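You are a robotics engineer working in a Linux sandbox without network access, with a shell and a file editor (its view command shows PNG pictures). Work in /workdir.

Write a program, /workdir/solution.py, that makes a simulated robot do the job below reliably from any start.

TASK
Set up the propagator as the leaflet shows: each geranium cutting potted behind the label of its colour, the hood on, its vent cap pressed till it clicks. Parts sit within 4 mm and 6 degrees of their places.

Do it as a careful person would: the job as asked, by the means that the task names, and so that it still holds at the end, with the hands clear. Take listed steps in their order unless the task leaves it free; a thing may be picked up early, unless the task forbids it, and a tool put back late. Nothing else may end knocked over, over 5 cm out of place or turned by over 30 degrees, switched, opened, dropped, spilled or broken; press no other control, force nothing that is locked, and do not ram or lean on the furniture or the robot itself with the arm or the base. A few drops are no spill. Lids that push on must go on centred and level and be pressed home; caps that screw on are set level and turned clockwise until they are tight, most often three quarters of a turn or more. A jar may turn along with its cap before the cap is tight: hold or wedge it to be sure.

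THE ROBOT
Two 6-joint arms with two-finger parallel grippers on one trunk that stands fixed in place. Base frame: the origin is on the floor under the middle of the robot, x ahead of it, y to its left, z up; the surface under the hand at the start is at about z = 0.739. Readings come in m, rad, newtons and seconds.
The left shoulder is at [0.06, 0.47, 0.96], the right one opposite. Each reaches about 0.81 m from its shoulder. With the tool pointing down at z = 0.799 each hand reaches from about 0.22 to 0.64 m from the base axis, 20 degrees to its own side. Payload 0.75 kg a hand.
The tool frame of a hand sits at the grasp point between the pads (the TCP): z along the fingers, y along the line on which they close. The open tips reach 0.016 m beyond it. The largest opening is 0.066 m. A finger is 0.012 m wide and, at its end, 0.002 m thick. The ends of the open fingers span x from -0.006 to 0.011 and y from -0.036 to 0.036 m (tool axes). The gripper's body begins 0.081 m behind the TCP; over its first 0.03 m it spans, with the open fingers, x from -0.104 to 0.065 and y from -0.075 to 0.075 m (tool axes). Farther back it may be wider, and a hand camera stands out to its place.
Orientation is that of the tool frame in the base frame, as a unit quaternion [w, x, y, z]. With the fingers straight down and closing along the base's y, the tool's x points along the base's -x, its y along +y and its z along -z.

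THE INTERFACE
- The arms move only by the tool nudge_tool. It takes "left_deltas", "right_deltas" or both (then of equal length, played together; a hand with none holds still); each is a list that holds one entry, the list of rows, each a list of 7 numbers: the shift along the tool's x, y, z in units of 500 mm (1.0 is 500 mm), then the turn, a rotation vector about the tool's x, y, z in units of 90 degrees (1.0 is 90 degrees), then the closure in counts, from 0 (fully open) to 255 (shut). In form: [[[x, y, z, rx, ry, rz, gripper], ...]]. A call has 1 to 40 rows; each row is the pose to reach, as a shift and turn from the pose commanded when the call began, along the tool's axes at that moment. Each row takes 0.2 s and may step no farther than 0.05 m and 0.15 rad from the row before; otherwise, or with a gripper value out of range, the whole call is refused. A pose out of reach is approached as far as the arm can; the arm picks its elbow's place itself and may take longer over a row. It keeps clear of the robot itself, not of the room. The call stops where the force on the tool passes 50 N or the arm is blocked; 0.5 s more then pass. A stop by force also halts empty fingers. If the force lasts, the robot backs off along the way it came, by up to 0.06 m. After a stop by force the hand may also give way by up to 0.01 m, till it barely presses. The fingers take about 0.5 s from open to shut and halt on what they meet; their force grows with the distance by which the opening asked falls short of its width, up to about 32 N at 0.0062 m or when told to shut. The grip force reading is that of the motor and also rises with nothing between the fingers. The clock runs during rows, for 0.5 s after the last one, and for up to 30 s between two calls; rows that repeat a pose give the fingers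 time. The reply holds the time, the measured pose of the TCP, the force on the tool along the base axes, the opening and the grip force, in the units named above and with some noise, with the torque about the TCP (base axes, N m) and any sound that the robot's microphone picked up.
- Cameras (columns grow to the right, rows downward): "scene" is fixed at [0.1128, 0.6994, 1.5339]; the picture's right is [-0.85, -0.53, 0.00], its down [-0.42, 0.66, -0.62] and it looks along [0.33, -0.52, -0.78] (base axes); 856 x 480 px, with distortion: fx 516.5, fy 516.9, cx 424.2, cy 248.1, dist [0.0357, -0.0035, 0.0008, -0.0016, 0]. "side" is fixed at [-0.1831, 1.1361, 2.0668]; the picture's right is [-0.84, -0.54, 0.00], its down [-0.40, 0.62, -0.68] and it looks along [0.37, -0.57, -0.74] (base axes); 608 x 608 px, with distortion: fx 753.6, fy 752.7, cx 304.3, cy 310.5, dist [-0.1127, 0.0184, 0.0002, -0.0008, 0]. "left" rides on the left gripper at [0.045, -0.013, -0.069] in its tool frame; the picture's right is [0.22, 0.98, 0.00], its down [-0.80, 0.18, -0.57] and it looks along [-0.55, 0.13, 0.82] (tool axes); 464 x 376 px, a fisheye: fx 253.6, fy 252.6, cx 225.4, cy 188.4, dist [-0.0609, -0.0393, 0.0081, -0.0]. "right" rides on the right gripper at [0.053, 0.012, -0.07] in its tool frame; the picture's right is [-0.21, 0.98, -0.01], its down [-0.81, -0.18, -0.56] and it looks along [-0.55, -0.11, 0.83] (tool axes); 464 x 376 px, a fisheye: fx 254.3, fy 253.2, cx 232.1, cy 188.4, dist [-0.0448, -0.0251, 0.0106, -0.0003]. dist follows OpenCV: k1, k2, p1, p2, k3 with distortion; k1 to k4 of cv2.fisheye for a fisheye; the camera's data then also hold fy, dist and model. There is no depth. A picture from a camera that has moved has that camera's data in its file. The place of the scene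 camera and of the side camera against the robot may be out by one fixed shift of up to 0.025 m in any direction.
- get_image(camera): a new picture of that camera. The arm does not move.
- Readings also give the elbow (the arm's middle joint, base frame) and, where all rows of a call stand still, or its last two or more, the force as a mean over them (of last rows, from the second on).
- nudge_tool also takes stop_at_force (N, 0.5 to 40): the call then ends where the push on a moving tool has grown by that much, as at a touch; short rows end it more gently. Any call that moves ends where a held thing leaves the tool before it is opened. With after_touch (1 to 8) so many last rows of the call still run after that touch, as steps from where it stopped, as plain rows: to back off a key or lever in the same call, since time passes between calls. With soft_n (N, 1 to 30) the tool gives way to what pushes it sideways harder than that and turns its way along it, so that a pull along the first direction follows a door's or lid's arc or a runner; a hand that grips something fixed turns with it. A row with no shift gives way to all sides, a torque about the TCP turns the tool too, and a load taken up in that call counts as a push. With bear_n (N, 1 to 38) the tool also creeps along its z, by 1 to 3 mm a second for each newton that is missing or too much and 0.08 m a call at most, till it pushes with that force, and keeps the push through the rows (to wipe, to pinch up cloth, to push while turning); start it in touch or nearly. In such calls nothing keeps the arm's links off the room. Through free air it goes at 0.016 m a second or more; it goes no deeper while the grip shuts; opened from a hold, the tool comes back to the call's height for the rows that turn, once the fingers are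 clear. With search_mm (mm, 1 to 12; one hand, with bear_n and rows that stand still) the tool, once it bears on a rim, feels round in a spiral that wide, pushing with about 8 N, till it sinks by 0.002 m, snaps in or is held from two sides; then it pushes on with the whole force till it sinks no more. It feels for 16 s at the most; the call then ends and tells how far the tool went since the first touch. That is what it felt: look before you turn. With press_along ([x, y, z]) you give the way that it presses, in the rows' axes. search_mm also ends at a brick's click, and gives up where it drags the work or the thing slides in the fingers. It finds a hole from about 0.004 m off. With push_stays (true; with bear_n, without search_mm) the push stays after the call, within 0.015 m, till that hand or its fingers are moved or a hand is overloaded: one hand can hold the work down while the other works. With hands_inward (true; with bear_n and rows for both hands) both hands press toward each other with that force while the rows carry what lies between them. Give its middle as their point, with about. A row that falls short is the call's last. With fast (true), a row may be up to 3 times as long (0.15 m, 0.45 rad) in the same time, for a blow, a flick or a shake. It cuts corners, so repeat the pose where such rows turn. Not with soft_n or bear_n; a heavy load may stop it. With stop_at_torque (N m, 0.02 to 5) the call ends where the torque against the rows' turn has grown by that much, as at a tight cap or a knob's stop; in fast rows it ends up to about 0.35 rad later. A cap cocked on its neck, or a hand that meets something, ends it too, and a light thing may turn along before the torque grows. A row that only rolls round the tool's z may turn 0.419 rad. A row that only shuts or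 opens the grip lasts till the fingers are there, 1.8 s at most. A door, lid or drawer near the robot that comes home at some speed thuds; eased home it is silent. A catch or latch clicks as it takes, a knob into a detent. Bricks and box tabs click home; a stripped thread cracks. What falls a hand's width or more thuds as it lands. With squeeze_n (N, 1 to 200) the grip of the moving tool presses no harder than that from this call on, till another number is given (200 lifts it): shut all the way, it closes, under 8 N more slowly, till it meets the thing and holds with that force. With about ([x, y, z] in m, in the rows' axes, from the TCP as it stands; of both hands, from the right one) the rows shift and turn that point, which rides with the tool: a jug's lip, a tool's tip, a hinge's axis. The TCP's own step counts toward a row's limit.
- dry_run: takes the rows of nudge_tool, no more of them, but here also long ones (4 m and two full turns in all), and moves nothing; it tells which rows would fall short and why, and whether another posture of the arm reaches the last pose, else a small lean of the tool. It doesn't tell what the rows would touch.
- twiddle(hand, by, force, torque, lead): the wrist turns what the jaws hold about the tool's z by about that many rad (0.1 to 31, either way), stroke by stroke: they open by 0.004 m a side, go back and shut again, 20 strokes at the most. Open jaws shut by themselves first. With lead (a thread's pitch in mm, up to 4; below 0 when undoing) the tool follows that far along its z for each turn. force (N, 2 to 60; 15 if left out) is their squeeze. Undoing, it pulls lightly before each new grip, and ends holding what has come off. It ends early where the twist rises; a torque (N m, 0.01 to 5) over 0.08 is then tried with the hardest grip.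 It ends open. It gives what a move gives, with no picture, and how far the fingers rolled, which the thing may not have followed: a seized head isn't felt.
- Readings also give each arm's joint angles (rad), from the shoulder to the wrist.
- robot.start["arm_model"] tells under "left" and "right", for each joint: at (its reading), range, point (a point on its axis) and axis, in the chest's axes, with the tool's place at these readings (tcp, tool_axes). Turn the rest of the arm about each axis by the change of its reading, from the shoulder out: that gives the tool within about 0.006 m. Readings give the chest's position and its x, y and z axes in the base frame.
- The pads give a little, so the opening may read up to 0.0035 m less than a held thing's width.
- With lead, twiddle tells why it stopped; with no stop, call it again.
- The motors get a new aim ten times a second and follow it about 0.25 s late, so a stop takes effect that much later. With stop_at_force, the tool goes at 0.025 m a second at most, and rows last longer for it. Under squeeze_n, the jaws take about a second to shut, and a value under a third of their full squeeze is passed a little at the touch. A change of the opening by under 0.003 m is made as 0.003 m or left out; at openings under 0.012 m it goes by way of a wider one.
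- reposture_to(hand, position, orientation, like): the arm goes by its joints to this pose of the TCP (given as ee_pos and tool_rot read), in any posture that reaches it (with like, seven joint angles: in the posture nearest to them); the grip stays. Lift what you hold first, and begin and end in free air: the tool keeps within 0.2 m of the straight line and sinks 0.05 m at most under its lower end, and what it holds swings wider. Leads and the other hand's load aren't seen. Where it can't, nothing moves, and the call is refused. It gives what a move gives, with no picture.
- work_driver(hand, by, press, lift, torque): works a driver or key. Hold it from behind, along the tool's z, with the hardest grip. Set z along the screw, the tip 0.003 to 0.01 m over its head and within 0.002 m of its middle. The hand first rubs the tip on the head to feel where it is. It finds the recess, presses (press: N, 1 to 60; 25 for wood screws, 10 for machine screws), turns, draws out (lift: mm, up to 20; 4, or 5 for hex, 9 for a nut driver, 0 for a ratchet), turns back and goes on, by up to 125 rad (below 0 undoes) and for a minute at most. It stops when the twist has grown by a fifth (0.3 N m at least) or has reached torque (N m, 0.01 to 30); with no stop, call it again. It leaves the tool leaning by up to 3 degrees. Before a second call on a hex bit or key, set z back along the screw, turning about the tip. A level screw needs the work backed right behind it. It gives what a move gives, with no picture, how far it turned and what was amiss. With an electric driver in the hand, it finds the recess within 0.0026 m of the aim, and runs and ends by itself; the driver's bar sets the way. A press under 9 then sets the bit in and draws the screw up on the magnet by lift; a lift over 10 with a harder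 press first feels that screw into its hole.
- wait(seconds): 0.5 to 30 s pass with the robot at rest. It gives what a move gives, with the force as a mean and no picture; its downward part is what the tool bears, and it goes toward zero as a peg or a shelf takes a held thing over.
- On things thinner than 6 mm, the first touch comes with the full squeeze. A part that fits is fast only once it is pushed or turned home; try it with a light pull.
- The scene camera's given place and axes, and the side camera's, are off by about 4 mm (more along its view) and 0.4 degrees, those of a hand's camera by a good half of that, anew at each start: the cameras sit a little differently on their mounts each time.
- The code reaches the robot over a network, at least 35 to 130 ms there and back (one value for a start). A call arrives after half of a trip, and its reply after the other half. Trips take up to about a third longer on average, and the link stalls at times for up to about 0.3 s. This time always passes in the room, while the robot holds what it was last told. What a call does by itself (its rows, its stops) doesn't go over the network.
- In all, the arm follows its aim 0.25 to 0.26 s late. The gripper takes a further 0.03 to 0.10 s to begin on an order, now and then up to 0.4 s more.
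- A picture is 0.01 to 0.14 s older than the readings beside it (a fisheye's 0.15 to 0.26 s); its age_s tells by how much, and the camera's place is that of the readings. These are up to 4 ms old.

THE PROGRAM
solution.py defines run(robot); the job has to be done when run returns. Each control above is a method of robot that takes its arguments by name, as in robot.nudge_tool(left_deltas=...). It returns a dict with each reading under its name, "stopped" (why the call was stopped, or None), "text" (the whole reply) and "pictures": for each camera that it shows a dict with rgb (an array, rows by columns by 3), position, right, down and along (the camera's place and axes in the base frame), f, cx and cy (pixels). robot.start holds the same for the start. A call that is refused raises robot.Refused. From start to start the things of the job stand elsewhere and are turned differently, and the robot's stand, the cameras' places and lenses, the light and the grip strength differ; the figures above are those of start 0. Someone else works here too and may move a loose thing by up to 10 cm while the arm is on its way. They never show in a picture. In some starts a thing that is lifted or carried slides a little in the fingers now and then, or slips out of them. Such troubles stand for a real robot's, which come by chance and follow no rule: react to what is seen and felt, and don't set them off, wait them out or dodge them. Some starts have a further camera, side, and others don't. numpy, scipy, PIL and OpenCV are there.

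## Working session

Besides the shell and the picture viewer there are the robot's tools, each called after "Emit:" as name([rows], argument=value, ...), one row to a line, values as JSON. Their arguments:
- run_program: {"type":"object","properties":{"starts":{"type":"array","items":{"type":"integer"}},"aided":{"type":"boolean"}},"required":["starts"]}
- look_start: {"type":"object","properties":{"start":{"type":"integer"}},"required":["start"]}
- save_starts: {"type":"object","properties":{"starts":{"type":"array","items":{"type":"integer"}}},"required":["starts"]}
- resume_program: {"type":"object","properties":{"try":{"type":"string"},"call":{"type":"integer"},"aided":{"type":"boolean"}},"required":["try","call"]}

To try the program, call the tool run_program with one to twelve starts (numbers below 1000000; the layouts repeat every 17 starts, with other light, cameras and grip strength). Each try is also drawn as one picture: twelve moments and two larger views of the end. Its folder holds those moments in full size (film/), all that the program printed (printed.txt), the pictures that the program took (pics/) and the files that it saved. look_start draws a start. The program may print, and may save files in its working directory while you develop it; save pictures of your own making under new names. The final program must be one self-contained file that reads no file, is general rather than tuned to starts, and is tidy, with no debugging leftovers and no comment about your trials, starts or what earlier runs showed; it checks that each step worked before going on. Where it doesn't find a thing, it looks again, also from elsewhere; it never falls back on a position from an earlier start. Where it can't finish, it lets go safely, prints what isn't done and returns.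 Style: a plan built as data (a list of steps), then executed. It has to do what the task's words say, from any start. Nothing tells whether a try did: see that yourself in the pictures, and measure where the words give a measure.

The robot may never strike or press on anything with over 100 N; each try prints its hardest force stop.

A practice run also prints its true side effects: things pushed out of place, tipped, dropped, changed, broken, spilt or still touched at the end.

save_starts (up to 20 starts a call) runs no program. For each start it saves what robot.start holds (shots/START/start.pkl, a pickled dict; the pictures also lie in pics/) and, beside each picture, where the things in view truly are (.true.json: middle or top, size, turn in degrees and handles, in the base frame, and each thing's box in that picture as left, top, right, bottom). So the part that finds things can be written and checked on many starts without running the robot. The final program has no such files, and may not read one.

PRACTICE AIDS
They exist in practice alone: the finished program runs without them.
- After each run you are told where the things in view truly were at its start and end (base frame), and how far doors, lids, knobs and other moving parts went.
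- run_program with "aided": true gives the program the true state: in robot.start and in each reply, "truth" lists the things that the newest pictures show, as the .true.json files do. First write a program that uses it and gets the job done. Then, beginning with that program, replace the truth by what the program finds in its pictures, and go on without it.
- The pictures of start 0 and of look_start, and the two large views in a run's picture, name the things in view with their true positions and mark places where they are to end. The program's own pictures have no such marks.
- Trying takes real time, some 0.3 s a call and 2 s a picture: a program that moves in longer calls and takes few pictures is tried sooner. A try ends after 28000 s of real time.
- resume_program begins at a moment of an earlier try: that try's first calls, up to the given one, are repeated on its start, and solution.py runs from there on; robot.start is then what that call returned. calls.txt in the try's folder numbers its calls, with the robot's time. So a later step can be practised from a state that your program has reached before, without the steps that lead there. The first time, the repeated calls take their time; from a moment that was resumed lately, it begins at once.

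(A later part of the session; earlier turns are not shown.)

```bash
cd /workdir && cat src/50_arm.py src/55_scene.py
```

```text
# ---------------------------------------------------------------- the arms

UPPER_ARM, FOREARM, HAND = np.array([0.05955, 0, 0.3]), 0.3, 0.1997
JOINT_RANGE = np.array([[-3.0, -1.0, 0.36, -2.9, 0.2, -3.0], [3.0, 1.21, 2.9, 2.9, 2.17, 3.0]])
FINGERTIP = np.array([4.1, 0, 15.85]) * MM
WIDEST = 66 * MM
NEAREST = 0.14  # that the tool may come to the shoulder's upright axis
ROW_TIME, TURN_RATE = 0.2, 0.65
BRISK, STEADY, GENTLE, CREEP = 0.2, 0.07, 0.025, 0.005
CLICK = re.compile("heard:.*(click|snap)")

FINGERS = {side: finger_shape(side) for side in (-1, 1)}
HAND_SHAPE = Shape(0, [box("hand", (-35, 40), (-75, 75), (-150, -81)), box("hand", (-106, -30), (-30, 30), (-150, -81)),
                    box("hand", (30, 68), (-32, 32), (-115, -62)), box("hand", (-35, 35), (-45, 45), (-235, -150))])
LINK_SHAPES = (Shape(0, [box("hand", (-30, 85), (-55, 55), (-60, 335))]),
               Shape(0, [box("hand", (-30, 30), (-50, 50), (0, 310))]))


def links_of(joints):
    """Poses of upper arm, forearm and tool, seen from the shoulder."""
    upper = turn(Z * joints[0]) @ turn(Y * joints[1])
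    fore = upper @ pose(UPPER_ARM, rotation(Y * joints[2]))
    wrist = fore @ pose(Z * FOREARM, rotation(Z * joints[3]) @ rotation(Y * joints[4]))
    return upper, fore, wrist @ pose(Z * HAND, rotation(Z * joints[5]))


def joints_of(tool):
    """Joint angles, elbow up, for a tool pose seen from the shoulder. Out of reach, the arm is stretched."""
    wrist = tool[:3, 3] - tool[:3, 2] * HAND
    upper, crook = np.linalg.norm(UPPER_ARM), math.atan2(UPPER_ARM[0], UPPER_ARM[2])
    bend = math.acos(np.clip((wrist @ wrist - upper ** 2 - FOREARM ** 2) / (2 * upper * FOREARM), -1, 1))
    swing = math.atan2(wrist[1], wrist[0])
    lift = (math.atan2(math.hypot(*wrist[:2]), wrist[2]) - crook
            - math.atan2(FOREARM * math.sin(bend), upper + FOREARM * math.cos(bend)))
    rest = (rotation(Z * swing) @ rotation(Y * (lift + bend + crook))).T @ tool[:3, :3]
    return np.array([swing, lift, bend + crook, math.atan2(rest[1, 2], rest[0, 2]), lean(rest),
                     math.atan2(rest[2, 1], -rest[2, 0])])


def hand_pose(fingertip, yaw, pitch=0.0):
    """The tool with its fingertips at a point: pointing down, tilted by pitch toward the direction yaw."""
    return pose(fingertip, rotation(Z * yaw) @ rotation(Y * (math.pi - pitch))) @ pose(-FINGERTIP)


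def in_mm(frame):
    return frame @ np.diag([MM, MM, MM, 1])


def hand_parts(tool, gap):
    return [(HAND_SHAPE, in_mm(tool))] + [(FINGERS[side], in_mm(tool @ pose(Y * side * gap / 2))) for side in FINGERS]


class Trouble(Exception):
    """A step went wrong in a way that calls for a fresh look."""


class Arm:
    """Moves a hand to true poses: it allows for the believed calibration and for the lag of its soft joints."""

    def __init__(self, world, robot, side):
        self.world, self.robot, self.side = world, robot, side
        self.belief = belief = world.belief
        start = robot.start
        self.outward = 1 if side == "left" else -1
        self.shoulder = pose(np.add(start["chest position"], start["arm_model"][side]["point"][1]))
        self.stand = belief.add(spread([6, 6, 1], 0.2))
        self.offsets = belief.add(np.array([0.8, 0.5, 0.5, 3, 2.5, 3.5]) * DEG)
        self.jitter = belief.add(np.zeros(6))
        self.mount = belief.add(spread([1.8, 1.8, 3], 0.25))
        self.closure, self.held, self.clicked = 0, None, False
        self._read(start)
        self._lose_command()
        self.lag = np.zeros((2, 6))
        self.direction = np.zeros(6)
        self.aim = self.joints

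        self.lens = inverse(self.command) @ Picture(side, start["pictures"][side]).told
        self.tool = Frame(belief, np.r_[self.stand, self.offsets, self.jitter],
                          lambda state: self._links(state, self.joints)[2])
        self.fingers = [Thing(world, f"{side} finger", FINGERS[way], scaled=False) for way in FINGERS]

    def _read(self, reply):
        mirror = np.array([-1, 1, 1, -1, 1, -1]) if self.side == "left" else 1
        self.joints = np.delete(reply[f"{self.side}_joint angles"], 2) * mirror
        self.gap = reply[f"{self.side}_finger_gap"]
        self.forget_jitter()
        return reply

    def forget_jitter(self):
        self.belief.reset(self.jitter, np.full(6, 0.0008))

    def _links(self, state, joints):
        shoulder = self.shoulder @ twist(state[self.stand])
        return [shoulder @ link for link in links_of(joints + state[self.offsets] + state[self.jitter])]

    def camera(self):
        joints = self.joints
        return Frame(self.belief, np.r_[self.tool.index, self.mount],
                     lambda state: self._links(state, joints)[2] @ self.lens @ twist(state[self.mount]))

    def fingers_in(self, picture):
        """The fingers, placed as they were when the hand's camera took a picture."""
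        tool = Frame(self.belief, picture.camera.index,
                     lambda state: picture.camera.at(state) @ inverse(self.lens @ twist(state[self.mount])))
        for finger, way in zip(self.fingers, FINGERS):
            finger.put(tool, pose(Y * way * self.gap / 2), spread([0, 0.1, 0], 0))
        return self.fingers

    def screens(self, camera):
        """The arm's parts that can hide things from a camera."""
        *links, tool = self._links(self.belief.mean, self.joints)
        parts = [*zip(LINK_SHAPES, map(in_mm, links)), *hand_parts(tool, self.gap)]
        return parts[-2:] if camera == self.side else parts

    def tool_for(self, goal):
        """The tool pose that brings the held part to a goal."""
        return goal @ inverse(self.held.pose) @ self.tool.pose

    def joints_for(self, tool):
        state = self.belief.mean
        return joints_of(inverse(self.shoulder @ twist(state[self.stand])) @ tool) - state[self.offsets]

    def leeway(self, tool):
        """How far, in rad, the joints stay from their limits at this pose: negative where it is out of reach."""
        joints = self.joints_for(tool)
        return min((joints - JOINT_RANGE[0]).min(), (JOINT_RANGE[1] - joints).min())

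    def overhang(self, tool):
        """How far out from the shoulder the arm's weight lies: the mean of elbow, wrist and tool."""
        _, fore, hand = links_of(self.joints_for(tool))
        return sum(math.hypot(*point[:2]) for point in (fore[:3, 3], moved(fore, Z * FOREARM), hand[:3, 3])) / 3

    def within_reach(self, tool):
        """The pose, drawn in as far as the arm's length requires, or pushed out to clear the trunk."""
        offset = (self.shoulder[:3, 3] - tool[:3, 3]) * [1, 1, 0]
        tool = pose(unit(offset) * min(0.0, np.linalg.norm(offset) - NEAREST)) @ tool
        for _ in range(100):
            joints = self.joints_for(tool)
            if joints[2] > JOINT_RANGE[0, 2] and joints[1] < JOINT_RANGE[1, 1]:
                break
            tool = pose(unit(offset) * 3 * MM) @ tool
        return tool

    def _command_for(self, joints):
        """The pose to ask for so that the joints, which sag and rub, come to rest at these angles."""
        self.direction = np.clip(self.direction + (joints - self.aim) / 0.0015, -1, 1)
        self.aim = joints
        heft = self.held.kind.heft if self.held else 0.0
        lever = np.linalg.norm(moved(links_of(joints)[1], Z * FOREARM)[:2]) * (1 + heft)
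        sag = np.array([0, -4 - 45 * lever, -7 - 14 * heft, 0, 0, 0]) / 1000
        friction = np.array([2.5, 6 + 23 * lever, 4, 2, 2, 2.5]) / 1000
        learnt = self.lag.mean(0) + self.direction * (self.lag[1] - self.lag[0]) / 2
        asked = joints + sag + friction * self.direction + learnt
        return self.shoulder @ links_of(np.clip(asked, JOINT_RANGE[0] - 0.03, JOINT_RANGE[1] + 0.01))[2]

    def _learn(self):
        miss = np.clip(self.aim - self.joints, -0.03, 0.03)
        shares = np.full((2, 6), 0.75)
        shares[int(self.direction[1] < 0), 1] = 0.2
        self.lag = np.clip(self.lag + shares * miss, -0.06, 0.06)
        self.aim = self.aim - 0.75 * miss
        self.command_known &= bool(np.abs(self.lag).max() < 0.045)

    def send(self, commands, closing=0, **options):
        """Play commanded poses, one a row, while the fingers close by so many counts a row."""
        poses = subdivided([self.command, *commands], 0.049, 0.148)
        for first in range(0, len(poses), 20):
            steps = [inverse(self.command) @ each for each in poses[first:first + 20]]
            rows = []
            for step in steps:
                self.closure = min(255, self.closure + closing)
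                rows.append(np.r_[step[:3, 3] / 0.5, rotation_vector(step) / (90 * DEG)].tolist() + [self.closure])
            reply = self._read(self.robot.nudge_tool(**{f"{self.side}_deltas": [rows]}, **options))
            self.command = poses[first + len(steps) - 1]
            self.clicked |= bool(CLICK.search(reply["text"]))
            self.command_known &= "out of reach" not in reply["text"]
            if reply["stopped"]:
                self._lose_command()
                break
        return reply

    def _lose_command(self):
        self.command, self.command_known = self.shoulder @ links_of(self.joints)[2], False

    def _paced(self, path, speed):
        """Joint angles one row apart along a path: easing in and out, and slow where the joints have far to go."""
        path = [self.within_reach(tool) for tool in path[:1] + subdivided(path, 0.015, 0.1)]
        joints = np.array([self.joints_for(tool) for tool in path])
        steps = np.c_[list(map(gap_between, path, path[1:])), abs(np.diff(joints[:, 1:3], axis=0))]
        rates = speed, min(TURN_RATE, 20 * speed), 1.5 * speed + 0.03, 3 * speed + 0.06
        clock = np.cumsum([0, *(steps / rates).max(1) + 1e-6])
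        strides = np.ones(math.ceil(clock[-1] / ROW_TIME) + 1)
        strides[[0, -1]] = 0.6, 0.4
        places = np.interp(np.cumsum(strides) / strides.sum() * clock[-1], clock, np.arange(len(path))) - 1e-9
        return [self.joints_for(blend(path[int(place)], path[int(place) + 1], place % 1)) for place in places]

    def follow(self, path, speed=STEADY, touching=False):
        """Move the tool along true poses. In free air, what it falls short by is allowed for from then on."""
        commands = [self._command_for(joints) for joints in self._paced([self.tool.pose, *path], speed)]
        reply = self.send(commands + commands[-1:])
        if reply["stopped"]:
            raise Trouble(f"the {self.side} arm was stopped: {reply['stopped']}")
        if not touching:
            self._learn()

    def travel(self, goal):
        """Rise above everything on the table, swing over and come down to the goal."""
        if self.held or not self.command_known:
            self.follow([self._aloft(self.tool.pose)])
        if not self.command_known:
            self._renew_command()
        self.follow([*self._swing(goal), goal], self.held.kind.pace if self.held else BRISK)

    def _swing(self, goal):
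        """Poses aloft that lead over a goal: evenly in the joints, and with the hand kept level if they allow it."""
        ends = [self.joints_for(self.within_reach(self._aloft(tool))) for tool in (self.tool.pose, goal)]
        even = [self._links(self.belief.mean, joints)[2] for joints in np.clip(np.linspace(*ends, 13), *JOINT_RANGE)]
        ups = np.linspace(even[0][2, :3], even[-1][2, :3], len(even))
        level = [self.within_reach(self._aloft(tool @ turn(arc(up, tool[2, :3])))) for tool, up in zip(even, ups)]
        strides = np.diff([self.joints_for(tool) for tool in level], axis=0)
        return level if min(map(self.leeway, level)) > -0.02 and abs(strides).max() < 0.9 else map(self._aloft, even)

    def _aloft(self, tool):
        parts = hand_parts(tool, self.gap)
        if self.held:
            parts.append((self.held.shape, tool @ inverse(self.tool.pose) @ self.held.model))
        return raised(tool, max(0.0, self.world.ceiling() + 0.01 * bool(self.held) - lowest(parts)))

    def _renew_command(self):
        """After a stop the commanded pose is unknown: set it afresh where the hand is, or else on the next way."""
        position = self.command[:3, 3].tolist()
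        x, y, z, w = Rotation.from_matrix(self.command[:3, :3]).as_quat().tolist()
        with contextlib.suppress(self.robot.Refused):
            self._read(self.robot.reposture_to(hand=self.side, position=position, orientation=[w, x, y, z]))
            self.lag[:] = 0
            self.command_known = True

    def view(self, point, swerve=0.0, pitch=0.0, distance=0.3):
        """A tool pose from which the hand's camera faces a point. swerve turns it from the shoulder's line of sight."""
        x, y, _ = point - self.shoulder[:3, 3]
        return self.facing(point, hand_pose((0, 0, 0), math.atan2(y, x) + swerve, pitch), distance)

    def facing(self, point, tool, distance):
        """The tool pose shifted so that the hand's camera faces a point from that far."""
        return self.within_reach(self._aloft(pose(point - moved(tool @ self.lens, Z * distance)) @ tool))

    def park(self):
        spot = self.shoulder[:3, 3] + [0.25, 0.2 * self.outward, 0.04]
        goal = hand_pose(spot, 30 * DEG * self.outward)
        if self.held:
            goal[:3, :3] = rotation(Z * (0.6 * self.outward - self.joints[0])) @ self.tool.pose[:3, :3]
            goal[:2, 3] += goal[:2, 2] * HAND / 2
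        if gap_between(self.tool.pose, goal)[0] > 0.06:
            self.travel(goal)

    def open_to(self, gap):
        closure = round(255 * max(0.0, 1 - gap / WIDEST))
        if closure != self.closure:
            self.closure = closure
            self.send([self.command])

    def let_go(self, gap):
        """Open the fingers and draw them back. Should they catch inside a rim, they are first lifted out of it."""
        held_gap = self.gap
        self.open_to(gap)
        if self.gap < gap - 5 * MM:
            self.open_to(held_gap + 3 * MM)
            self.follow([raised(self.tool.pose, 0.01)], GENTLE)
            self.open_to(gap)
        self.follow([raised(self.tool.pose @ pose(-Z * 0.04), 0.04)])
        self.open_to(WIDEST)

    def shut(self, squeeze):
        self.send([self.command] * ((255 - self.closure) // 15 + 3), closing=15, squeeze_n=squeeze)

    def settled_gap(self):
        """The opening once the fingers have had time to close."""
        self.send([self.command] * 4)
        return self.gap

    def press_down(self, forces):
        """Push on what lies under the fingertips, harder and harder until it clicks, and ease off again."""
        start = moved(self.tool.pose, FINGERTIP)

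        def recentred(rise):
            drift = (moved(self.tool.pose, FINGERTIP) - start) * [1, 1, 0]
            return [pose((Z * rise - drift) * share) @ self.command for share in (0.25, 0.5, 0.75, 1)]

        for force in forces:
            commands = recentred(0)
            self.send(commands + commands[-1:] * 8, bear_n=force, press_along=(-self.tool.pose[2, :3]).tolist())
            if self.clicked:
                break
        for _ in range(15):
            if moved(self.tool.pose, FINGERTIP)[2] < start[2] + 0.015:
                self.send(recentred(0.012))
        self._lose_command()


# ---------------------------------------------------------------- the table and what is on it

TABLE_HEIGHT = 0.739
LEAFLET_ORDER = ("red", "white", "pink", "purple")  # from the robot's left to its right
WELL_SEEN = 0.5
ROUND = 24


@dataclass(frozen=True)
class Grip:
    """Where the pads hold a thing (mm), the hand's yaw against it (degrees), and gaps between the pads (mm)."""
    point: tuple
    yaw: float
    width: float
    opening: float
    parting: float
    drawback: float = 0.0


@dataclass(frozen=True, eq=False)
class Kind:
    """How a kind of part is handled. Heights are mm above its seat.

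    A stage of the way in tells where the leading corner is: its height, how far it is past its place along and
    across the part (mm), and by how many degrees it leads along and across."""
    turns: int  # how many turns about its upright axis leave it the same
    grips: tuple = ()
    squeeze: float = 0.0
    pace: float = 0.15  # m/s at which it is carried
    heft: float = 0.0  # the load that it adds at the shoulder, as a share of the arm's own
    overhang: float = math.inf  # of the arm, up to which the shoulder is sure to lift it
    way_in: tuple = ()
    probes: tuple = ()  # stages that follow the first one until the corner sinks into its slot
    release: float = 0.0
    play: float = 2.0  # how far off it may be at the first stage
    slack: float = 4.5  # how far it may lag on its way down
    visibility: float = WELL_SEEN  # the least share of its edges that a picture shows
    tumbles: tuple = ()  # tilts in which it comes to rest when it falls over


BASE = Kind(2, visibility=0.4)
RACK = Kind(2, visibility=0.4)
GRID = Kind(1, tuple(Grip((0, POT_ROW, 5.5), yaw, 20, 36, 30) for yaw in (90, -90)), squeeze=25,
            way_in=((16, -3, -3, 1.7, 5), (7.5, -3, -3, 1.7, 5), (7.5, 2.5, -3, 1.7, 5), (7.5, 1.7, -3, 0, 5),
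                    (7.5, 1, 3, 0, 5), (6.5, 0.5, 1.7, 0, 0)),
            play=1.5, visibility=0.75)
POT = Kind(ROUND, (Grip((0, 0, 47), 0, 56, 66, 64),), squeeze=12, way_in=((33,),), release=2, tumbles=(78, 180))
CUTTING = Kind(ROUND, (Grip((0, 0, 36), 0, 38, 62, 58),), squeeze=6, way_in=((52,),), release=22,
               visibility=0.4, tumbles=(83,))
LABEL = Kind(2, (Grip((0, 0, 54), 0, 3, 22, 10), Grip((0, 0, 54), 90, 18, 32, 26, drawback=20)), squeeze=30,
             way_in=((34, -2.5, 0, 13), (20, 1, 0, 13), (20, 1, 0, 12), (19.5, 1, 0, 9), (18, 0.5)),
             probes=tuple((21, -2, across, 13)
                          for across in (0, 0, 0, 0, -0.8, 0.8, 0.8, -0.8, -1.5, -1.5, 1.5, 1.5, 0)),
             release=2, slack=10, visibility=0.4, tumbles=(90,))
HOOD = Kind(1, tuple(Grip((0, 0, 107), yaw + skew, 49, 64, 60, abs(skew))
                     for skew in (0, -16, 16) for yaw in (90, -90)),
            squeeze=32, pace=0.06, heft=0.5, overhang=0.475,
            way_in=((11, -6, -6, 2, 5), (3, -6, -6, 2, 5), (3, 5.5, -6, 2, 5), (0.5, 3.5, -6, 0, 5),
                    (0.5, 2, 4.5, 0, 5), (0.5, 1, 3)),
            play=3, visibility=0.3)
CAP = Kind(ROUND, (Grip((0, 0, 13), 0, 31, 48, 42),), squeeze=25,
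           way_in=((9, -3.5, 0, 12), (1.5, -3.5, 0, 12), (1.5, 3, 0, 12), (1, 2)),
           release=-1, play=0.9, visibility=0.3, tumbles=(46, 180))


class Part(Thing):
    def __init__(self, world, name, shape, kind):
        super().__init__(world, name, shape)
        self.kind = kind
        self.last_parent = self.last_pose = None

    def lose(self):
        if self.root().parent:
            for part in self.family():
                part.last_pose = part.pose
        self.last_parent, self.parent = self.parent or self.last_parent, None

    def foot(self):
        return self.shape.corners[self.shape.corners[:, 2] < 1] * MM * self.world.size

    def turns(self):
        return [turn(Z * angle) for angle in np.linspace(0, 2 * math.pi, self.kind.turns, endpoint=False)]

    def rest(self, tilt=0, height=0):
        """The part's pose, at the nominal size, when it rests with that tilt on a level so many mm over the table."""
        tilted = turn(X * tilt * DEG)
        corners = self.shape.solids[0].corners if self.kind is CUTTING else self.shape.corners
        return raised(tilted, (height - moved(tilted, corners)[:, 2].min()) * MM)

    def lay(self, parent, where):
        """Let the part ride on a parent, at a pose given in the base frame."""
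        local = inverse(parent.pose) @ where
        local[:3, 3] /= self.world.size if isinstance(parent, Thing) else 1
        self.put(parent, local, np.zeros(6))

    def doubt(self, shift, tilt):
        """Allow that the part has moved on its parent by about so many mm and degrees, in the ways that it can."""
        if self.parent is self.world.table and not is_upright(self.pose):
            about, freedom = pose(self.middle), [1, 1, 0.3, 0.3, 0.3, 1]
        elif self.parent is self.world.table:
            about, freedom = pose(self.middle), [1, 1, 0.3 * (self.kind is LABEL), 0, 0, 1]
        elif isinstance(self.parent, Thing):
            about, freedom = pose(self.middle), np.ones(6)
        else:
            about, freedom = self.parent.pose @ pose(FINGERTIP), [1, 0.3, 1, 0.6, 1, 0.3]
        step = inverse(self.pose) @ about
        axes = step[:3, :3]
        root = np.block([[axes, np.cross(step[:3, 3], axes.T).T], [0 * axes, axes]]) * spread(shift, tilt) * freedom
        root[5] *= self.kind.turns != ROUND
        self.belief.loosen(self.own, root)

    def family(self):
        """The part and all that rides on it."""
        return [self] + [rider for part in self.world.parts.values() if part.parent is self for rider in part.family()]

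    def root(self):
        return self.parent.root() if isinstance(self.parent, Part) else self


class World:
    def __init__(self, robot):
        self.robot = robot
        self.belief = belief = Belief()
        self.size_index = belief.add([0.03], 0.98)[0]
        height = belief.add([0.012], TABLE_HEIGHT)
        self.table = Frame(belief, height, lambda state: pose(Z * state[height]))
        self.tabletop = np.array([[0, 0, 1]])  # bounds of the area that is known to be table
        self.arms = {side: Arm(self, robot, side) for side in ("left", "right")}
        self.fixed_cameras = {name: self._fixed_camera(Picture(name, data))
                              for name, data in robot.start["pictures"].items() if name not in self.arms}
        colours = sorted(LEAFLET_ORDER, key="white".__eq__)
        kit = [("base", base_shape(), BASE), ("grid", grid_shape(), GRID),
               *((f"{colour} pot", pot_shape(), POT) for colour in colours),
               ("hood", hood_shape(), HOOD), ("rack", rack_shape(), RACK), ("cap", cap_shape(), CAP),
               *((f"{colour} cutting", cutting_shape(colour), CUTTING) for colour in colours),
               *((f"{colour} label", label_shape(colour), LABEL) for colour in colours)]
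        self.parts = {name: Part(self, name, shape, kind) for name, shape, kind in kit}

    def _fixed_camera(self, picture):
        error = self.belief.add(spread(13, 0.5))
        return Frame(self.belief, error, lambda state: picture.told @ twist(state[error]))

    @property
    def size(self):
        return self.belief.mean[self.size_index]

    def known(self):
        return [part for part in self.parts.values() if part.root().parent]

    def standing(self):
        return [part for part in self.known() if all(part is not arm.held for arm in self.arms.values())]

    def obstacles(self, *exempt):
        return [(part.shape, part.model) for part in self.standing() if part not in exempt]

    def ceiling(self):
        """A height that clears everything on the table, also what is out of sight."""
        tops = [moved(model, shape.corners)[:, 2].max() for shape, model in self.obstacles()]
        tallest = 0.16 if self.parts["hood"].parent is self.parts["base"] else 0.115
        return max([self.table.pose[2, 3] + tallest, *tops]) + 0.025

    def off_groove(self, label):
        """The way from the rack's groove to a label that stands on the rack."""
        rack = self.parts["rack"]
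        if label.kind is not LABEL or not (rack.parent and label.parent and is_upright(label.pose)):
            return np.zeros(3)
        return rack.pose[:3, 1] * (inverse(rack.pose) @ label.pose)[1, 3]

    def forget_jitter(self):
        for arm in self.arms.values():
            arm.forget_jitter()

    def make_room(self, arm):
        for other in self.arms.values():
            if other is not arm:
                other.park()

    def picture(self, camera):
        return self.situate(Picture(camera, self.robot.get_image(camera=camera)["pictures"][camera]))

    def situate(self, picture):
        picture.camera = self.fixed_cameras.get(picture.name) or self.arms[picture.name].camera()
        picture.screens = [part for arm in self.arms.values() for part in arm.screens(picture.name)]
        return picture

    def fit(self, picture, things, needed=0.0):
        """Fit things together, leaving out those that the picture doesn't bear out.

        Gives the share of their edges that was found, or None if they aren't in view."""
        fit = Fit(self, picture, things).search().refine()
        if not fit.edges:
            return None
        support = fit.support
        overall = np.average(list(support.values()), weights=[edges.share.sum() for edges in fit.edges.values()])
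        if overall >= needed:
            borne_out = [thing for thing in support if support[thing] >= min(WELL_SEEN, needed or 1)]
            if len(borne_out) < len(support):
                fit.keep(borne_out).refine((2.5, 2))
            if fit.edges:
                fit.accept()
        return overall

    def track(self, picture, part):
        """Follow a part and its riders, searching wider if need be. False if it is gone, None if out of view."""
        for shift, tilt, margin in ((0, 0, 0), (8, 4, 0.1)):
            cov = self.belief.cov.copy()
            part.doubt(shift, tilt)
            needed = part.kind.visibility + margin
            support = self.fit(picture, part.family(), needed)
            if support is None and not shift:
                return None
            if support is not None and support >= needed:
                return True
            self.belief.cov = cov
        return False

    def track_swivel(self, picture, label):
        """A push at its foot swivels a label between the pads: take the angle at which most of its outline shows."""
        self.belief.mean[label.own] /= 2  # what earlier looks got wrong fades away
        label.doubt(1.2, 3)
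        local = label.local

        def swivel(angle):
            label.local = pose(FINGERTIP, rotation(Y * angle * DEG)) @ pose(-FINGERTIP) @ local

        def merit(angle):
            swivel(angle)
            edges = Fit(self, picture, [label]).search().refine().edges.get(label)
            if not edges:
                return -100 - abs(angle)
            clarity = edges.weight / edges.share
            is_foot = (edges.points[:, 2] < 0.1) & (abs(edges.points[:, 1]) < 1)
            return (clarity - 0.25) @ edges.length + 1.5 * clarity[is_foot].sum() - 0.05 * abs(angle)

        swivel(max(range(-24, 25, 4), key=merit))
        if (self.fit(picture, [label], WELL_SEEN) or 0) < WELL_SEEN:
            swivel(0)
```

```bash
cd /workdir && cat src/65_lookout.py; cat mk.sh rs.sh lr.sh; cat dev.py | head -150
```

```text
AHEAD = np.array([0.5, 0.15, TABLE_HEIGHT])
# Where each hand's camera is aimed, from the base's middle (m), with the hand's swerve and pitch (degrees).
OUTLOOKS = {
    "right": [(-0.07, -0.1, 0, 0), (-0.13, -0.22, 0, 10), (-0.09, -0.22, 55, -10), (-0.02, -0.24, -55, 10),
              (0.08, -0.22, 0, 15)],
    "left": [(-0.07, 0.1, 0, 0), (0.12, 0, 0, 15), (0.05, 0.15, -55, 10), (-0.02, 0.2, 55, -10),
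             (0.08, 0.3, 0, -10), (0.06, 0.28, -65, -15)],
}
SEARCH_SPOTS = ((0, 0, 0), (-0.1, 0.12, 0), (0.05, -0.15, 0))  # from where a lost part was last known to be
SEARCH_ATTITUDES = ((-60, -5), (0, -20), (60, -5))


class Lookout:
    """Finds the parts, at first and whenever one is not where it was thought to be."""

    def __init__(self, world):
        self.world = world
        self.blank = world.belief.mean.copy(), world.belief.cov.copy()
        self.vouched = set()  # parts that were missed during this step, yet turned out not to have moved

    def fixed_pictures(self):
        for arm in self.world.arms.values():
            arm.park()
        return [self.world.picture(camera) for camera in sorted(self.world.fixed_cameras)]

    def picture_of(self, arm, point, swerve, pitch, distance=0.3):
        self.world.make_room(arm)
        arm.travel(arm.view(point, swerve * DEG, pitch * DEG, distance))
        return self.world.picture(arm.side)

    def first_survey(self):
        """Calibrate all cameras on the large parts, then find the rest in all pictures together."""
        world, base = self.world, self.world.parts["base"]
        pictures = [*map(world.picture, sorted(world.fixed_cameras)), *self.fixed_pictures()]
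        self.calibrate(pictures)
        for side, outlooks in OUTLOOKS.items():
            for x, y, swerve, pitch in outlooks:
                middle = base.middle if base.parent else AHEAD
                pictures.append(self.picture_of(world.arms[side], middle + [x, y, 0], swerve, pitch))
                self.register(pictures[-1])
        dice = np.random.default_rng(0)
        orders = [pictures, pictures[::-1], *(dice.permutation(pictures) for _ in range(3))]
        self.calibrate(max(orders, key=self.calibrate))
        for side, picture in {each.name: each for each in pictures if each.name in world.arms}.items():
            world.fit(picture, world.arms[side].fingers_in(picture))
        self.find(pictures, [part for part in world.parts.values() if not part.parent])
        feet = [moved(part.model, part.shape.corners)[:, :2] for part in world.known()]
        if feet:
            world.tabletop = ConvexHull(np.vstack(feet)).equations

    def calibrate(self, pictures):
        """Register pictures from scratch and tell how well they then agree. An early mismatch spoils the later fits."""
        world = self.world
        world.belief.mean, world.belief.cov = map(np.copy, self.blank)
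        for part in world.parts.values():
            part.parent = None
        for picture in pictures:
            self.register(picture)
        world.forget_jitter()
        fits = [Fit(world, picture, world.known()).refine((2,)) for picture in pictures]
        return sum((fit.support[part] - WELL_SEEN) * edges.share.sum()
                   for fit in fits for part, edges in fit.edges.items())

    def register(self, picture):
        """Fit a picture to the known parts, and take up further landmarks that it shows beyond doubt."""
        world = self.world
        known = world.known()
        world.forget_jitter()
        if known and (world.fit(picture, known, WELL_SEEN) or 0) < WELL_SEEN:
            return
        for part in world.parts.values():
            if part.kind in (BASE, GRID, POT) and not part.parent:
                survey = Survey(world, [picture], world.known())
                score, place = survey.search(part, [part.rest()], *self.whereabouts(part))[0]
                self.suppose(part, place)
                fit = Fit(world, picture, [part]).search()
                part.doubt(40, 15)
                if score > CONVINCING and fit.refine().support.get(part, 0) > max(0.65, part.kind.visibility):
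                    fit.accept()
                else:
                    part.parent = None

    def whereabouts(self, part):
        """A point and a radius within which a part is to be expected."""
        parts = self.world.parts
        if part.last_parent:
            return part.last_pose[:3, 3], 0.2
        if part.kind is LABEL and parts["rack"].parent:
            return parts["rack"].middle, 0.13
        return (parts["base"].middle, 0.42) if parts["base"].parent else (AHEAD, 0.5)

    def find(self, pictures, parts, fallen=False):
        """Take up those parts whose colours and edges agree with the pictures at some pose."""
        world, belief = self.world, self.world.belief
        survey = Survey(world, pictures, world.standing())
        for part in parts:
            levels = {RACK_PLATE * (part.kind is LABEL), *[0, 36] * fallen}
            candidates = []
            for tilt in (0, *part.kind.tumbles * fallen):
                candidates += survey.search(part, [part.rest(tilt, level) for level in levels], *self.whereabouts(part))
            if part.last_parent in world.known():
                self.suppose(part, part.last_pose)
                candidates.insert(0, (survey.score(part) + CONVINCING, part.last_pose))
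            twins = [other.middle for other in world.standing() if other.kind is part.kind and other is not part]
            before, best, to_beat = (belief.mean, belief.cov), None, CONVINCING + WELL_SEEN
            for score, place in candidates:
                if score > max(CONVINCING / 2, to_beat - 1):
                    belief.mean, belief.cov = map(np.copy, before)
                    support = self.adopt(pictures, part, place)
                    is_taken = any(np.linalg.norm(twin - part.middle) < 15 * MM for twin in twins)
                    is_seen = support > min(WELL_SEEN, part.kind.visibility) or place is part.last_pose
                    if score + support > to_beat and is_seen and not is_taken:
                        best, to_beat = place, score + support
            belief.mean, belief.cov = before
            part.parent = None
            if best is not None:
                self.adopt(pictures, part, best)
                if part.kind is LABEL and not is_upright(best) and survey.is_reversed(part):
                    other_end = pose(2 * part.middle - part.pose[:3, 3], part.pose[:3, :3])
                    self.adopt(pictures, part, other_end @ turn(X * math.pi))
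                if part.kind is HOOD and part.parent is world.table and survey.has_vent_at_other_end(part):
                    part.lay(world.table, part.pose @ turn(Z * math.pi))
                    part.doubt(3, 1)
                survey.allow_for([part])

    def suppose(self, part, place):
        world, rack = self.world, self.world.parts["rack"]
        is_on_rack = rack.parent and np.linalg.norm(place[:3, 3] - rack.middle) < 0.1
        if part.kind is LABEL and is_upright(place) and is_on_rack:
            place = pose(place[:3, 3], rack.pose[:3, :3])
        if part.kind in (BASE, HOOD) and place[:3, 0] @ (part.last_pose[:3, 0] if part.last_parent else -Y) < 0:
            place = place @ turn(Z * math.pi)
        part.lay(part.last_parent if place is part.last_pose else world.table, place)
        part.doubt(4, 300 / part.shape.radius)

    def adopt(self, pictures, part, place):
        """Take a part to be near a pose and fit it to the closest pictures. Gives the share of its edges found."""
        def coarseness(picture):
            return np.linalg.norm(picture.camera.pose[:3, 3] - part.middle) / picture.focal[0]

        self.suppose(part, place)
        supports = []
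        for picture in sorted(pictures, key=coarseness):
            self.world.forget_jitter()
            support = self.world.fit(picture, part.family(), part.kind.visibility) if len(supports) < 5 else None
            supports += [] if support is None else [support]
        return sum(supports) / max(2, len(supports))

    def colour_score(self, pictures, part):
        others = [other for other in self.world.known() if other is not part]
        return Survey(self.world, pictures, others).score(part)

    def check(self, picture, part, doubt):
        """Follow a part that may have moved by about so many mm, or give it up as lost."""
        part.doubt(doubt, doubt / (5 if part.kind is BASE else 2))
        tracked = self.world.track(picture, part)
        if not tracked and part not in self.vouched:
            needed = 0.1 if tracked is None else 0.4 if part.kind.visibility < WELL_SEEN else math.inf
            if self.colour_score([picture], part) < needed:
                part.lose()
                raise Trouble(f"the {part.name} is not where it was")
        return picture

    def shows(self, picture, part):
        if part.kind is LABEL and abs(unit(part.middle - picture.camera.pose[:3, 3]) @ part.pose[:3, 1]) < 0.25:
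            return False  # seen edge on, it would look the same if it lay on its side
        support = Fit(self.world, picture, [part]).refine().support.get(part, 0)
        return support > part.kind.visibility + 0.1 or self.colour_score([picture], part) > 0.4

    def confirm(self, arm, parts):
        """See that parts are where they should be, from further sides if need be. Those that aren't are lost."""
        root = parts[0].root()
        try:
            for swerve in (None, -40, 40, 0):
                if swerve is None:
                    picture = self.world.picture(arm.side)
                else:
                    picture = self.picture_of(arm, parts[0].middle, swerve, 0, 0.22)
                self.check(picture, root, 2)
                parts = [part for part in parts if not self.shows(picture, part)]
                if not parts:
                    return
            raise Trouble(f"the {parts[0].name} is not seen in its place")
        finally:
            for part in parts[::-1]:
                part.lose()

    def find_again(self):
        """Look for the parts whose places aren't known, from more and more sides."""
        world = self.world
        pictures = self.fixed_pictures()
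        for part in world.parts.values():
            for offset in SEARCH_SPOTS:
                if part.parent or part.kind is RACK:
                    break
                point = self.whereabouts(part)[0] + offset
                point[2] = world.table.pose[2, 3] + 0.03
                free = [arm for arm in world.arms.values() if not arm.held]
                arm = min(free, key=lambda each: np.linalg.norm(each.shoulder[:3, 3] - point))
                pictures += [self.picture_of(arm, point, swerve, pitch) for swerve, pitch in SEARCH_ATTITUDES]
                self.find(pictures, [part], fallen=bool(part.kind.tumbles))
                self.vouched.discard(part)
                if part.parent and part.last_parent and gap_between(part.pose, part.last_pose)[0] < 5 * MM:
                    self.vouched.add(part)


cat src/*.py dev.py ex8.py > solution.py
# rs.sh RUN "step" "['more steps']"
cd /workdir; (cat src/*.py dev.py; echo; echo "RUN, STEP, MORE = '$1', '$2', ${3:-[]}"; cat ex11.py) > solution.py
#!/bin/bash
# lr.sh RUN firstcall lastcall [grep] [width]
sed 's/  */ /g;s/^ //' /workdir/runs/$1*/log.txt | awk -v a=$2 -v b=$3 '$1>=a&&$1<=b' | grep -E "${4:-.}" | cut -d' ' -f1,3- | cut -c1-${5:-150}

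# ================= development harness (not part of the final program)
import pickle, time, os, traceback
np.set_printoptions(precision=1, suppress=True, linewidth=220)
_LOG = open("log.txt", "w", buffering=1)
class Rec:
    def __init__(s, robot):
        s.r, s.start, s.Refused, s.n, s.pics, s.t, s.truth, s.calls = robot, robot.start, robot.Refused, 0, 0, 0.0, robot.start.get("truth"), []
    def __getattr__(s, name):
        def call(**kw):
            s.n += 1
            r = getattr(s.r, name)(**kw)
            s.t = r.get("t", s.t)
            if name == "get_image": s.pics += 1; s.truth = (r.get("truth") or []) + [t for t in s.truth or [] if "clay" in t["name"] and not any(np.linalg.norm(np.subtract(u["centre"], t["centre"])) < .03 for u in r.get("truth") or []) or t["name"] not in [u["name"] for u in r.get("truth") or []]]
            else:
                x = [l for l in r.get("text", "").split("\n") if l and not l.startswith(("left_", "right_", "chest", "t:", "truth", "stops so far", "left joints", "right joints"))]
                if x: log("   TEXT", name, " | ".join(x)[:400])
            s.calls.append((name, kw, {k: v for k, v in r.items() if k != "pictures"}))
            return r
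        return call
REC = None
_print = print
def log(*a): _print("%3d %5.1f" % (REC.n, REC.t), *a, file=_LOG)
def wrapped(angle, period=2 * math.pi): return (angle + period / 2) % period - period / 2
def six(T): return np.r_[T[:3, 3] / MM, rotation_vector(T) / DEG]
def wdiff(a, b): return np.r_[(a[:3, 3] - b[:3, 3]) / MM, rotation_vector(a[:3, :3] @ b[:3, :3].T) / DEG]
def true_of(part, m=None):
    w = part.name.split()
    c = [t for t in REC.truth or [] if t["name"].endswith(w[-1]) and (len(w) == 1 or w[1] == "pot" or t["name"].startswith(w[0]))]
    return min(c, key=lambda t: np.linalg.norm(t["centre"] - (part.middle if m is None else m))) if c else None
def terr(part):
    t = true_of(part) if isinstance(part, Part) and part.parent else None
    if not t: return ""
    return "err%s yaw%.0f tilt %.0f/%s" % ((part.middle - t["centre"]) / MM, 0 if part.kind.turns == ROUND else wrapped(heading(part.pose) / DEG - t["yaw"], 180), lean(part.pose) / DEG, t.get("tilt"))
def snapshot(w):
    return dict(mean=w.belief.mean.copy(), cov=w.belief.cov.copy(),
                parts={k: (None if p.parent is None else "table" if p.parent is w.table else getattr(p.parent, "name", None) or [s for s, a in w.arms.items() if a.tool is p.parent][0], p.local.copy()) for k, p in w.parts.items()},
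                arms={s: dict(held=a.held and a.held.name, **{k: np.copy(v) if isinstance(v, np.ndarray) else v for k, v in vars(a).items() if isinstance(v, (np.ndarray, float, int, bool))}) for s, a in w.arms.items()})
def restore(w, s):
    k = len(w.belief.mean) - len(s["mean"]); w.belief.mean, w.belief.cov = np.pad(s["mean"], (0, k)), np.pad(np.array(s["cov"], float), (0, k))
    for k, (par, local) in s["parts"].items():
        w.parts[k].parent = None if par is None else w.table if par == "table" else w.arms[par].tool if par in w.arms else w.parts[par]; w.parts[k].local = local
    for side, d in s["arms"].items():
        vars(w.arms[side]).update(d); w.arms[side].held = d["held"] and w.parts[d["held"]]
SNAPS = {}
def wrap(cls, name):
    def deco(f):
        old = getattr(cls, name)
        setattr(cls, name, lambda self, *a, **k: f(old, self, *a, **k))
    return deco
@wrap(World, "picture")
def _(old, w, camera):
    p = old(w, camera); s = snapshot(w); s["cov"] = s["cov"].astype(np.float32); SNAPS[REC.pics] = [camera, s, None]; return p
@wrap(World, "fit")
def _(old, w, picture, things, *a):
    t = time.process_time(); LAST[:] = [None]; sup = old(w, picture, things, *a); s = snapshot(w); del s["cov"]
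    if REC.pics in SNAPS: SNAPS[REC.pics][2] = s
    if not QUIET: log("look#%d" % REC.pics, picture.name[0], things[0].name if things else "", "n%d" % len(LAST[0] or ()), sup and "%.2f" % sup, *["%s:%.1f" % (t.name, v) for t, v in (LAST[0] or {}).items() if v < 0.5 and len(LAST[0]) > 1], terr(things[0]) if things else "")
    return sup
LAST = [None]
@wrap(Fit, "refine")
def _(old, f, *a):
    old(f, *a)
    if LAST[0] is None: LAST[0] = dict(f.support)
    return f
@wrap(Arm, "_read")
def _(old, a, reply):
    a.force = np.array(reply[f"{a.side}_ft_force"]); return old(a, reply)
@wrap(Arm, "follow")
def _(old, a, path, *args, **k):
    try: return old(a, path, *args, **k)
    finally: log("  move", a.side[0], (moved(path[-1], FINGERTIP) - a.world.table.pose[:3, 3]) / MM, "miss", wdiff(a.tool.pose, path[-1]), "F", a.force)
@wrap(Arm, "shut")
def _(old, a, *args, **k):
    old(a, *args, **k); log("  shut gap %.1f" % (a.gap / MM))
@wrap(Survey, "search")
def _(old, s, part, rests, *a):
    found = old(s, part, rests, *a); SCORES.extend(found); return found
SCORES, QUIET = [], []
@wrap(Lookout, "adopt")
def _(old, k, pictures, part, place):
    QUIET.append(1); sup = old(k, pictures, part, place); QUIET.pop()
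    ADOPT.setdefault(part.name, []).append("%.2f+%.2f" % (([sc for sc, T in SCORES if T is place] + [9])[0], sup)); return sup
ADOPT = {}
@wrap(Lookout, "calibrate")
def _(old, k, pictures):
    QUIET.append(1); x = old(k, pictures); QUIET.pop(); log("CALIB look#%d" % REC.pics, round(x), len(k.world.known())); return x
@wrap(Lookout, "find")
def _(old, k, pictures, parts, *a, **kw):
    ADOPT.clear(); SCORES.clear(); old(k, pictures, parts, *a, **kw)
    for p in parts: x = ADOPT.get(p.name, [""]); log("FIND", p.name, x[-1] if p.parent else "NONE", terr(p), "of", *x[:-1 if p.parent else 9])
@wrap(Lookout, "colour_score")
def _(old, k, pictures, part):
    x = old(k, pictures, part); log("COLOUR", part.name, "%.2f" % x); return x
@wrap(Lookout, "shows")
def _(old, k, picture, part):
    LAST[:] = [None]; x = old(k, picture, part); log("SHOWS", part.name, x, "%.2f" % (LAST[0] or {}).get(part, -1)); return x
@wrap(World, "track_swivel")
def _(old, w, picture, p):
    a = p.local; old(w, picture, p); log("SWIVEL", p.name, round(rotation_vector(p.local @ inverse(a))[1] / DEG))
@wrap(Worker, "insert")
def _(old, k, *a):
    ok = old(k, *a); p = k.hold.arm.held; log("INSERT", p.name, ok, six(inverse(k.hold.seat.pose(k.world)) @ p.pose)[:3]); return ok
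@wrap(Worker, "is_seated")
def _(old, k, p, seat):
    ok = old(k, p, seat)
    if p.parent is seat.parent and p.root().parent: log("SEAT", p.name, ok, six(inverse(seat.pose(k.world)) @ p.pose)[:3], "%.0f" % (lean(p.pose) / DEG), terr(p))
    return ok
@wrap(Arm, "press_down")
def _(old, a, f):
    PRESS[:] = [a.tool.pose]; old(a, f); PRESS.clear()
PRESS, GRIPPED = [], {}
@wrap(Thing, "put")
def _(old, p, parent, *a):
    if isinstance(p, Part) and p.parent and any(parent is x.tool for x in p.world.arms.values()):
        t = true_of(p); GRIPPED[p.name] = (p.middle - t["centre"]) if t else 0
    old(p, parent, *a)
@wrap(Worker, "watch")
def _(old, k, *a):
    p = k.hold.arm.held; m = p.middle
    try: old(k, *a)
    finally:
        t = true_of(p, m)
        if t:
            d = (t["centre"] - m + GRIPPED.get(p.name, 0)) / MM
            if np.linalg.norm(d) > 3.5: log("SLIDE", p.name, d.round().astype(int), "tilt", t.get("tilt"), "left", p.parent and round(np.linalg.norm(t["centre"] - p.middle + GRIPPED.get(p.name, 0)) / MM))
@wrap(Arm, "send")
def _(old, a, *args, **k):
    x = old(a, *args, **k)
    if PRESS: log("BEAR", k.get("bear_n"), wdiff(a.tool.pose, PRESS[0])[:3], a.force)
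    return x
_route, _carry, _run = choose_route, carry_out, run
def choose_route(w, p, *a):
    t = time.process_time(); h = _route(w, p, *a); log("ROUTE", p.name, "%.1f" % h.cost, h.arm and (h.arm.side, round(180 - lean(h.tool) / DEG), h.grip.drawback + round(lean(h.tipping) / DEG) / 10, h.seat.parent is w.table and h.seat.local[:3, 3] / MM), "%.0fs" % (time.process_time() - t)); return h
def carry_out(k, step):
    
    if str(step) not in CHECKS: checkpoint(k.world, str(step))
    CHECKS["tabletop"] = k.world.tabletop; return _carry(k, step)
def print(*a): log("PRINT", *a)
def dev_run(robot, body):
    global REC
    REC = Rec(robot)
    try: body(REC)
    except Exception:
        log(traceback.format_exc()); _print(traceback.format_exc()[-200:])
    finally:
        pickle.dump(dict(start=START[0] if START else robot.start, snaps=SNAPS, calls=REC.calls, checks=CHECKS), open("dev.pkl", "wb"))
CHECKS, START = {}, []
def checkpoint(w, name):
    CHECKS[name] = snapshot(w); log("=== CHECKPOINT", name)
```

```bash
cd /workdir && sh lr.sh 059_start235 300 420 "ROUTE|INSERT|SEAT|SWIVEL|SLIDE|FIND|PRINT|TEXT|CHECKPOINT|SHOWS|look" 170 | head -80; cat ex11.py ex8.py
```

```text
300 look#80 l red label n1 0.59 err[6.9 3.5 1.4] yaw-0 tilt 25/25
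300 SWIVEL red label 0
302 look#81 l base n3 1.00 err[6.3 3.6 1.4] yaw-0 tilt 0/0
302 look#81 l red label n1 0.61 err[6.4 3.3 1.7] yaw1 tilt 0/1
304 look#82 l base n3 0.99 err[6.5 3.9 1.4] yaw-0 tilt 0/0
304 look#82 l red label n1 0.57 err[6.2 3.7 2.4] yaw1 tilt 13/12
317 INSERT red label True [0.1 0.9 4. ]
321 look#83 l base n7 0.95 err[7. 4.1 1.4] yaw-0 tilt 0/0
321 SHOWS red label False -1.00
323 look#84 l base n7 0.96 err[7. 4.9 1.4] yaw-0 tilt 0/0
323 SHOWS red label True 0.91
323 SEAT red label True [ 0.2 1.1 -0. ] 1 err[6.8 4.6 2.5] yaw0 tilt 1/0
323 === CHECKPOINT seat purple label
323 ROUTE purple label 20.1 ('left', 34, 0.0, False) 0s
325 look#85 l purple label n1 0.95 err[7. 4.7 2. ] yaw2 tilt 0/0
328 look#86 l purple label n1 0.79 err[6.8 5.3 1.9] yaw3 tilt 0/0
330 look#87 l purple label n1 0.82 err[6.6 3.6 1.5] yaw2 tilt 0/0
335 look#88 l purple label n1 0.65 err[6.8 4.1 1.9] yaw0 tilt 0/0
340 look#89 l purple label n1 0.54 err[6.4 2.7 0.5] yaw0 tilt 26/25
340 SWIVEL purple label 0
343 look#90 l base n4 0.97 err[6.9 4.2 1.3] yaw-0 tilt 0/0
343 look#90 l purple label n1 0.68 err[7.6 3. 2.1] yaw-0 tilt 1/1
345 look#91 l base n4 0.96 err[6.6 4. 1.2] yaw-0 tilt 0/0
345 look#91 l purple label n1 0.58 err[7.3 2. 2.8] yaw-0 tilt 13/13
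352 INSERT purple label True [-1.7 1.4 2.4]
356 look#92 l base n5 0.94 err[6.3 5. 1.2] yaw-0 tilt 0/0
356 SHOWS purple label False -1.00
358 look#93 l base n7 0.94 err[7.2 4.9 1.2] yaw-0 tilt 0/0
358 SHOWS purple label False -1.00
360 look#94 l base n6 0.91 err[6.8 4.8 1.2] yaw-0 tilt 0/0
360 SHOWS purple label True 1.00
360 SEAT purple label False [-1. 4. 1.] 3 err[8.6 4.6 3.5] yaw2 tilt 3/0
360 SEAT purple label False [-1. 4. 1.] 3 err[8.6 4.6 3.5] yaw2 tilt 3/0
360 ROUTE purple label 14.4 ('right', 40, 0.4, False) 0s
364 look#95 r purple label n1 0.90 err[10.7 4.6 3.8] yaw-0 tilt 3/0
367 look#96 r purple label n1 0.67 err[10. 4.6 2.8] yaw-1 tilt 4/0
369 look#97 r purple label n1 0.67 err[9.3 5.3 2.7] yaw-1 tilt 3/0
374 look#98 r purple label n1 0.21 err[7.6 4.3 1.9] yaw-0 tilt 6/5
378 look#99 r purple label n1 0.82 err[10.5 16.5 2.1] yaw15 tilt 35/26
378 SWIVEL purple label -24
381 look#100 r base n4 0.13 base:0.2 grid:0.0 pink pot:0.2 purple pot:0.1 err[21.9 -3.2 1.3] yaw-7 tilt 0/0
381 look#100 r base n4 0.22 base:0.2 grid:0.4 pink pot:0.0 purple pot:0.0 err[21.9 -3.2 1.3] yaw-7 tilt 0/0
381 SLIDE purple label [-1 -3 3] tilt 27 left 4
381 PRINT seat purple label: the base is not where it was
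393 FIND base 0.89+0.45 err[8. 4.6 1.4] yaw1 tilt 0/0 of 0.89+0.45 0.73+0.33 0.68+0.40 0.45+0.28 0.44+0.40 0.43+0.31 0.38+0.17 0.38+0.27
399 FIND white label 0.82+0.57 err[5.7 5.6 1.6] yaw-3 tilt 0/0 of 0.82+0.57 0.55+0.28 0.50+0.15 0.43+0.22 0.43+0.12 0.43+0.42 0.42+0.27 0.41+0.25 0.52+0.09 0.49+0.05 0.49
403 TEXT nudge_tool heard: thud
405 look#109 r purple label n1 0.97 err[ 7.5 5.4 -0.5] yaw-6 tilt 35/41
405 SWIVEL purple label 16
407 look#110 r base n0 None err[7.9 4.6 1.4] yaw1 tilt 0/0
407 look#110 r purple label n1 0.97 err[ 7.6 3.4 -0.6] yaw-2 tilt 1/8
407 SLIDE purple label [2 2 3] tilt 8 left 4
409 look#111 r base n1 0.92 err[8.7 2. 1.4] yaw1 tilt 0/0
409 look#111 r purple label n1 0.90 err[8.2 1.5 0. ] yaw-3 tilt 13/20
409 SLIDE purple label [1 4 2] tilt 20 left 5
412 look#112 r base n1 0.90 err[8.6 2.4 1.4] yaw1 tilt 0/0
412 look#112 r purple label n1 0.90 err[8.5 3.6 0.9] yaw-3 tilt 13/20
414 look#113 r base n1 1.00 err[8.7 2.6 1.4] yaw1 tilt 0/0
414 look#113 r purple label n1 0.90 err[7.7 3.3 0.3] yaw-3 tilt 13/20
def body(robot):
    w = resumed(RUN, STEP); w.tabletop = pickle.load(open(f"/workdir/runs/{RUN}/dev.pkl", "rb"))["checks"]["tabletop"]
    for a in w.arms.values(): a._read(robot.r.start)
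    k = Worker(w); plan = make_plan(w); names = list(map(str, plan))
    for s in [plan[names.index(n)] for n in [STEP] + MORE]:
        if not carry_out(k, s): break
    carry_out(k, Step("withdraw"))
def run(robot): dev_run(robot, body)
def run(robot): dev_run(robot, _run)
```

```bash
cd /workdir && grep -h "SEAT .* label" runs/05[59]_*/log.txt runs/05[0-4]_*/log.txt 2>/dev/null | sed 's/  */ /g' | awk '{print}' | grep False | cut -c1-140 | head -30; echo; grep -h "SEAT " runs/0[45]*_*/log.txt | grep False | grep -v label | sed 's/  */ /g' | cut -c1-140 | head -30
```

```text
360 672.1 SEAT purple label False [-1. 4. 1.] 3 err[8.6 4.6 3.5] yaw2 tilt 3/0
360 672.1 SEAT purple label False [-1. 4. 1.] 3 err[8.6 4.6 3.5] yaw2 tilt 3/0
634 1465.5 SEAT purple label False [ 4.8 -9. 0.1] 1 err[10. 3.3 2.9] yaw-1 tilt 1/0
634 1465.5 SEAT purple label False [ 4.8 -9. 0.1] 1 err[10. 3.3 2.9] yaw-1 tilt 1/0

408 737.0 SEAT hood False [-3.3 0.9 1.3] 2 err[ 2. -1.6 -0.8] yaw1 tilt 2/1
408 737.0 SEAT hood False [-3.3 0.9 1.3] 2 err[ 2. -1.6 -0.8] yaw1 tilt 2/1
 13 774.0 SEAT hood False [-2.1 2.4 6.1] 3 err[ 2.5 -1.7 0. ] yaw0 tilt 3/4
```

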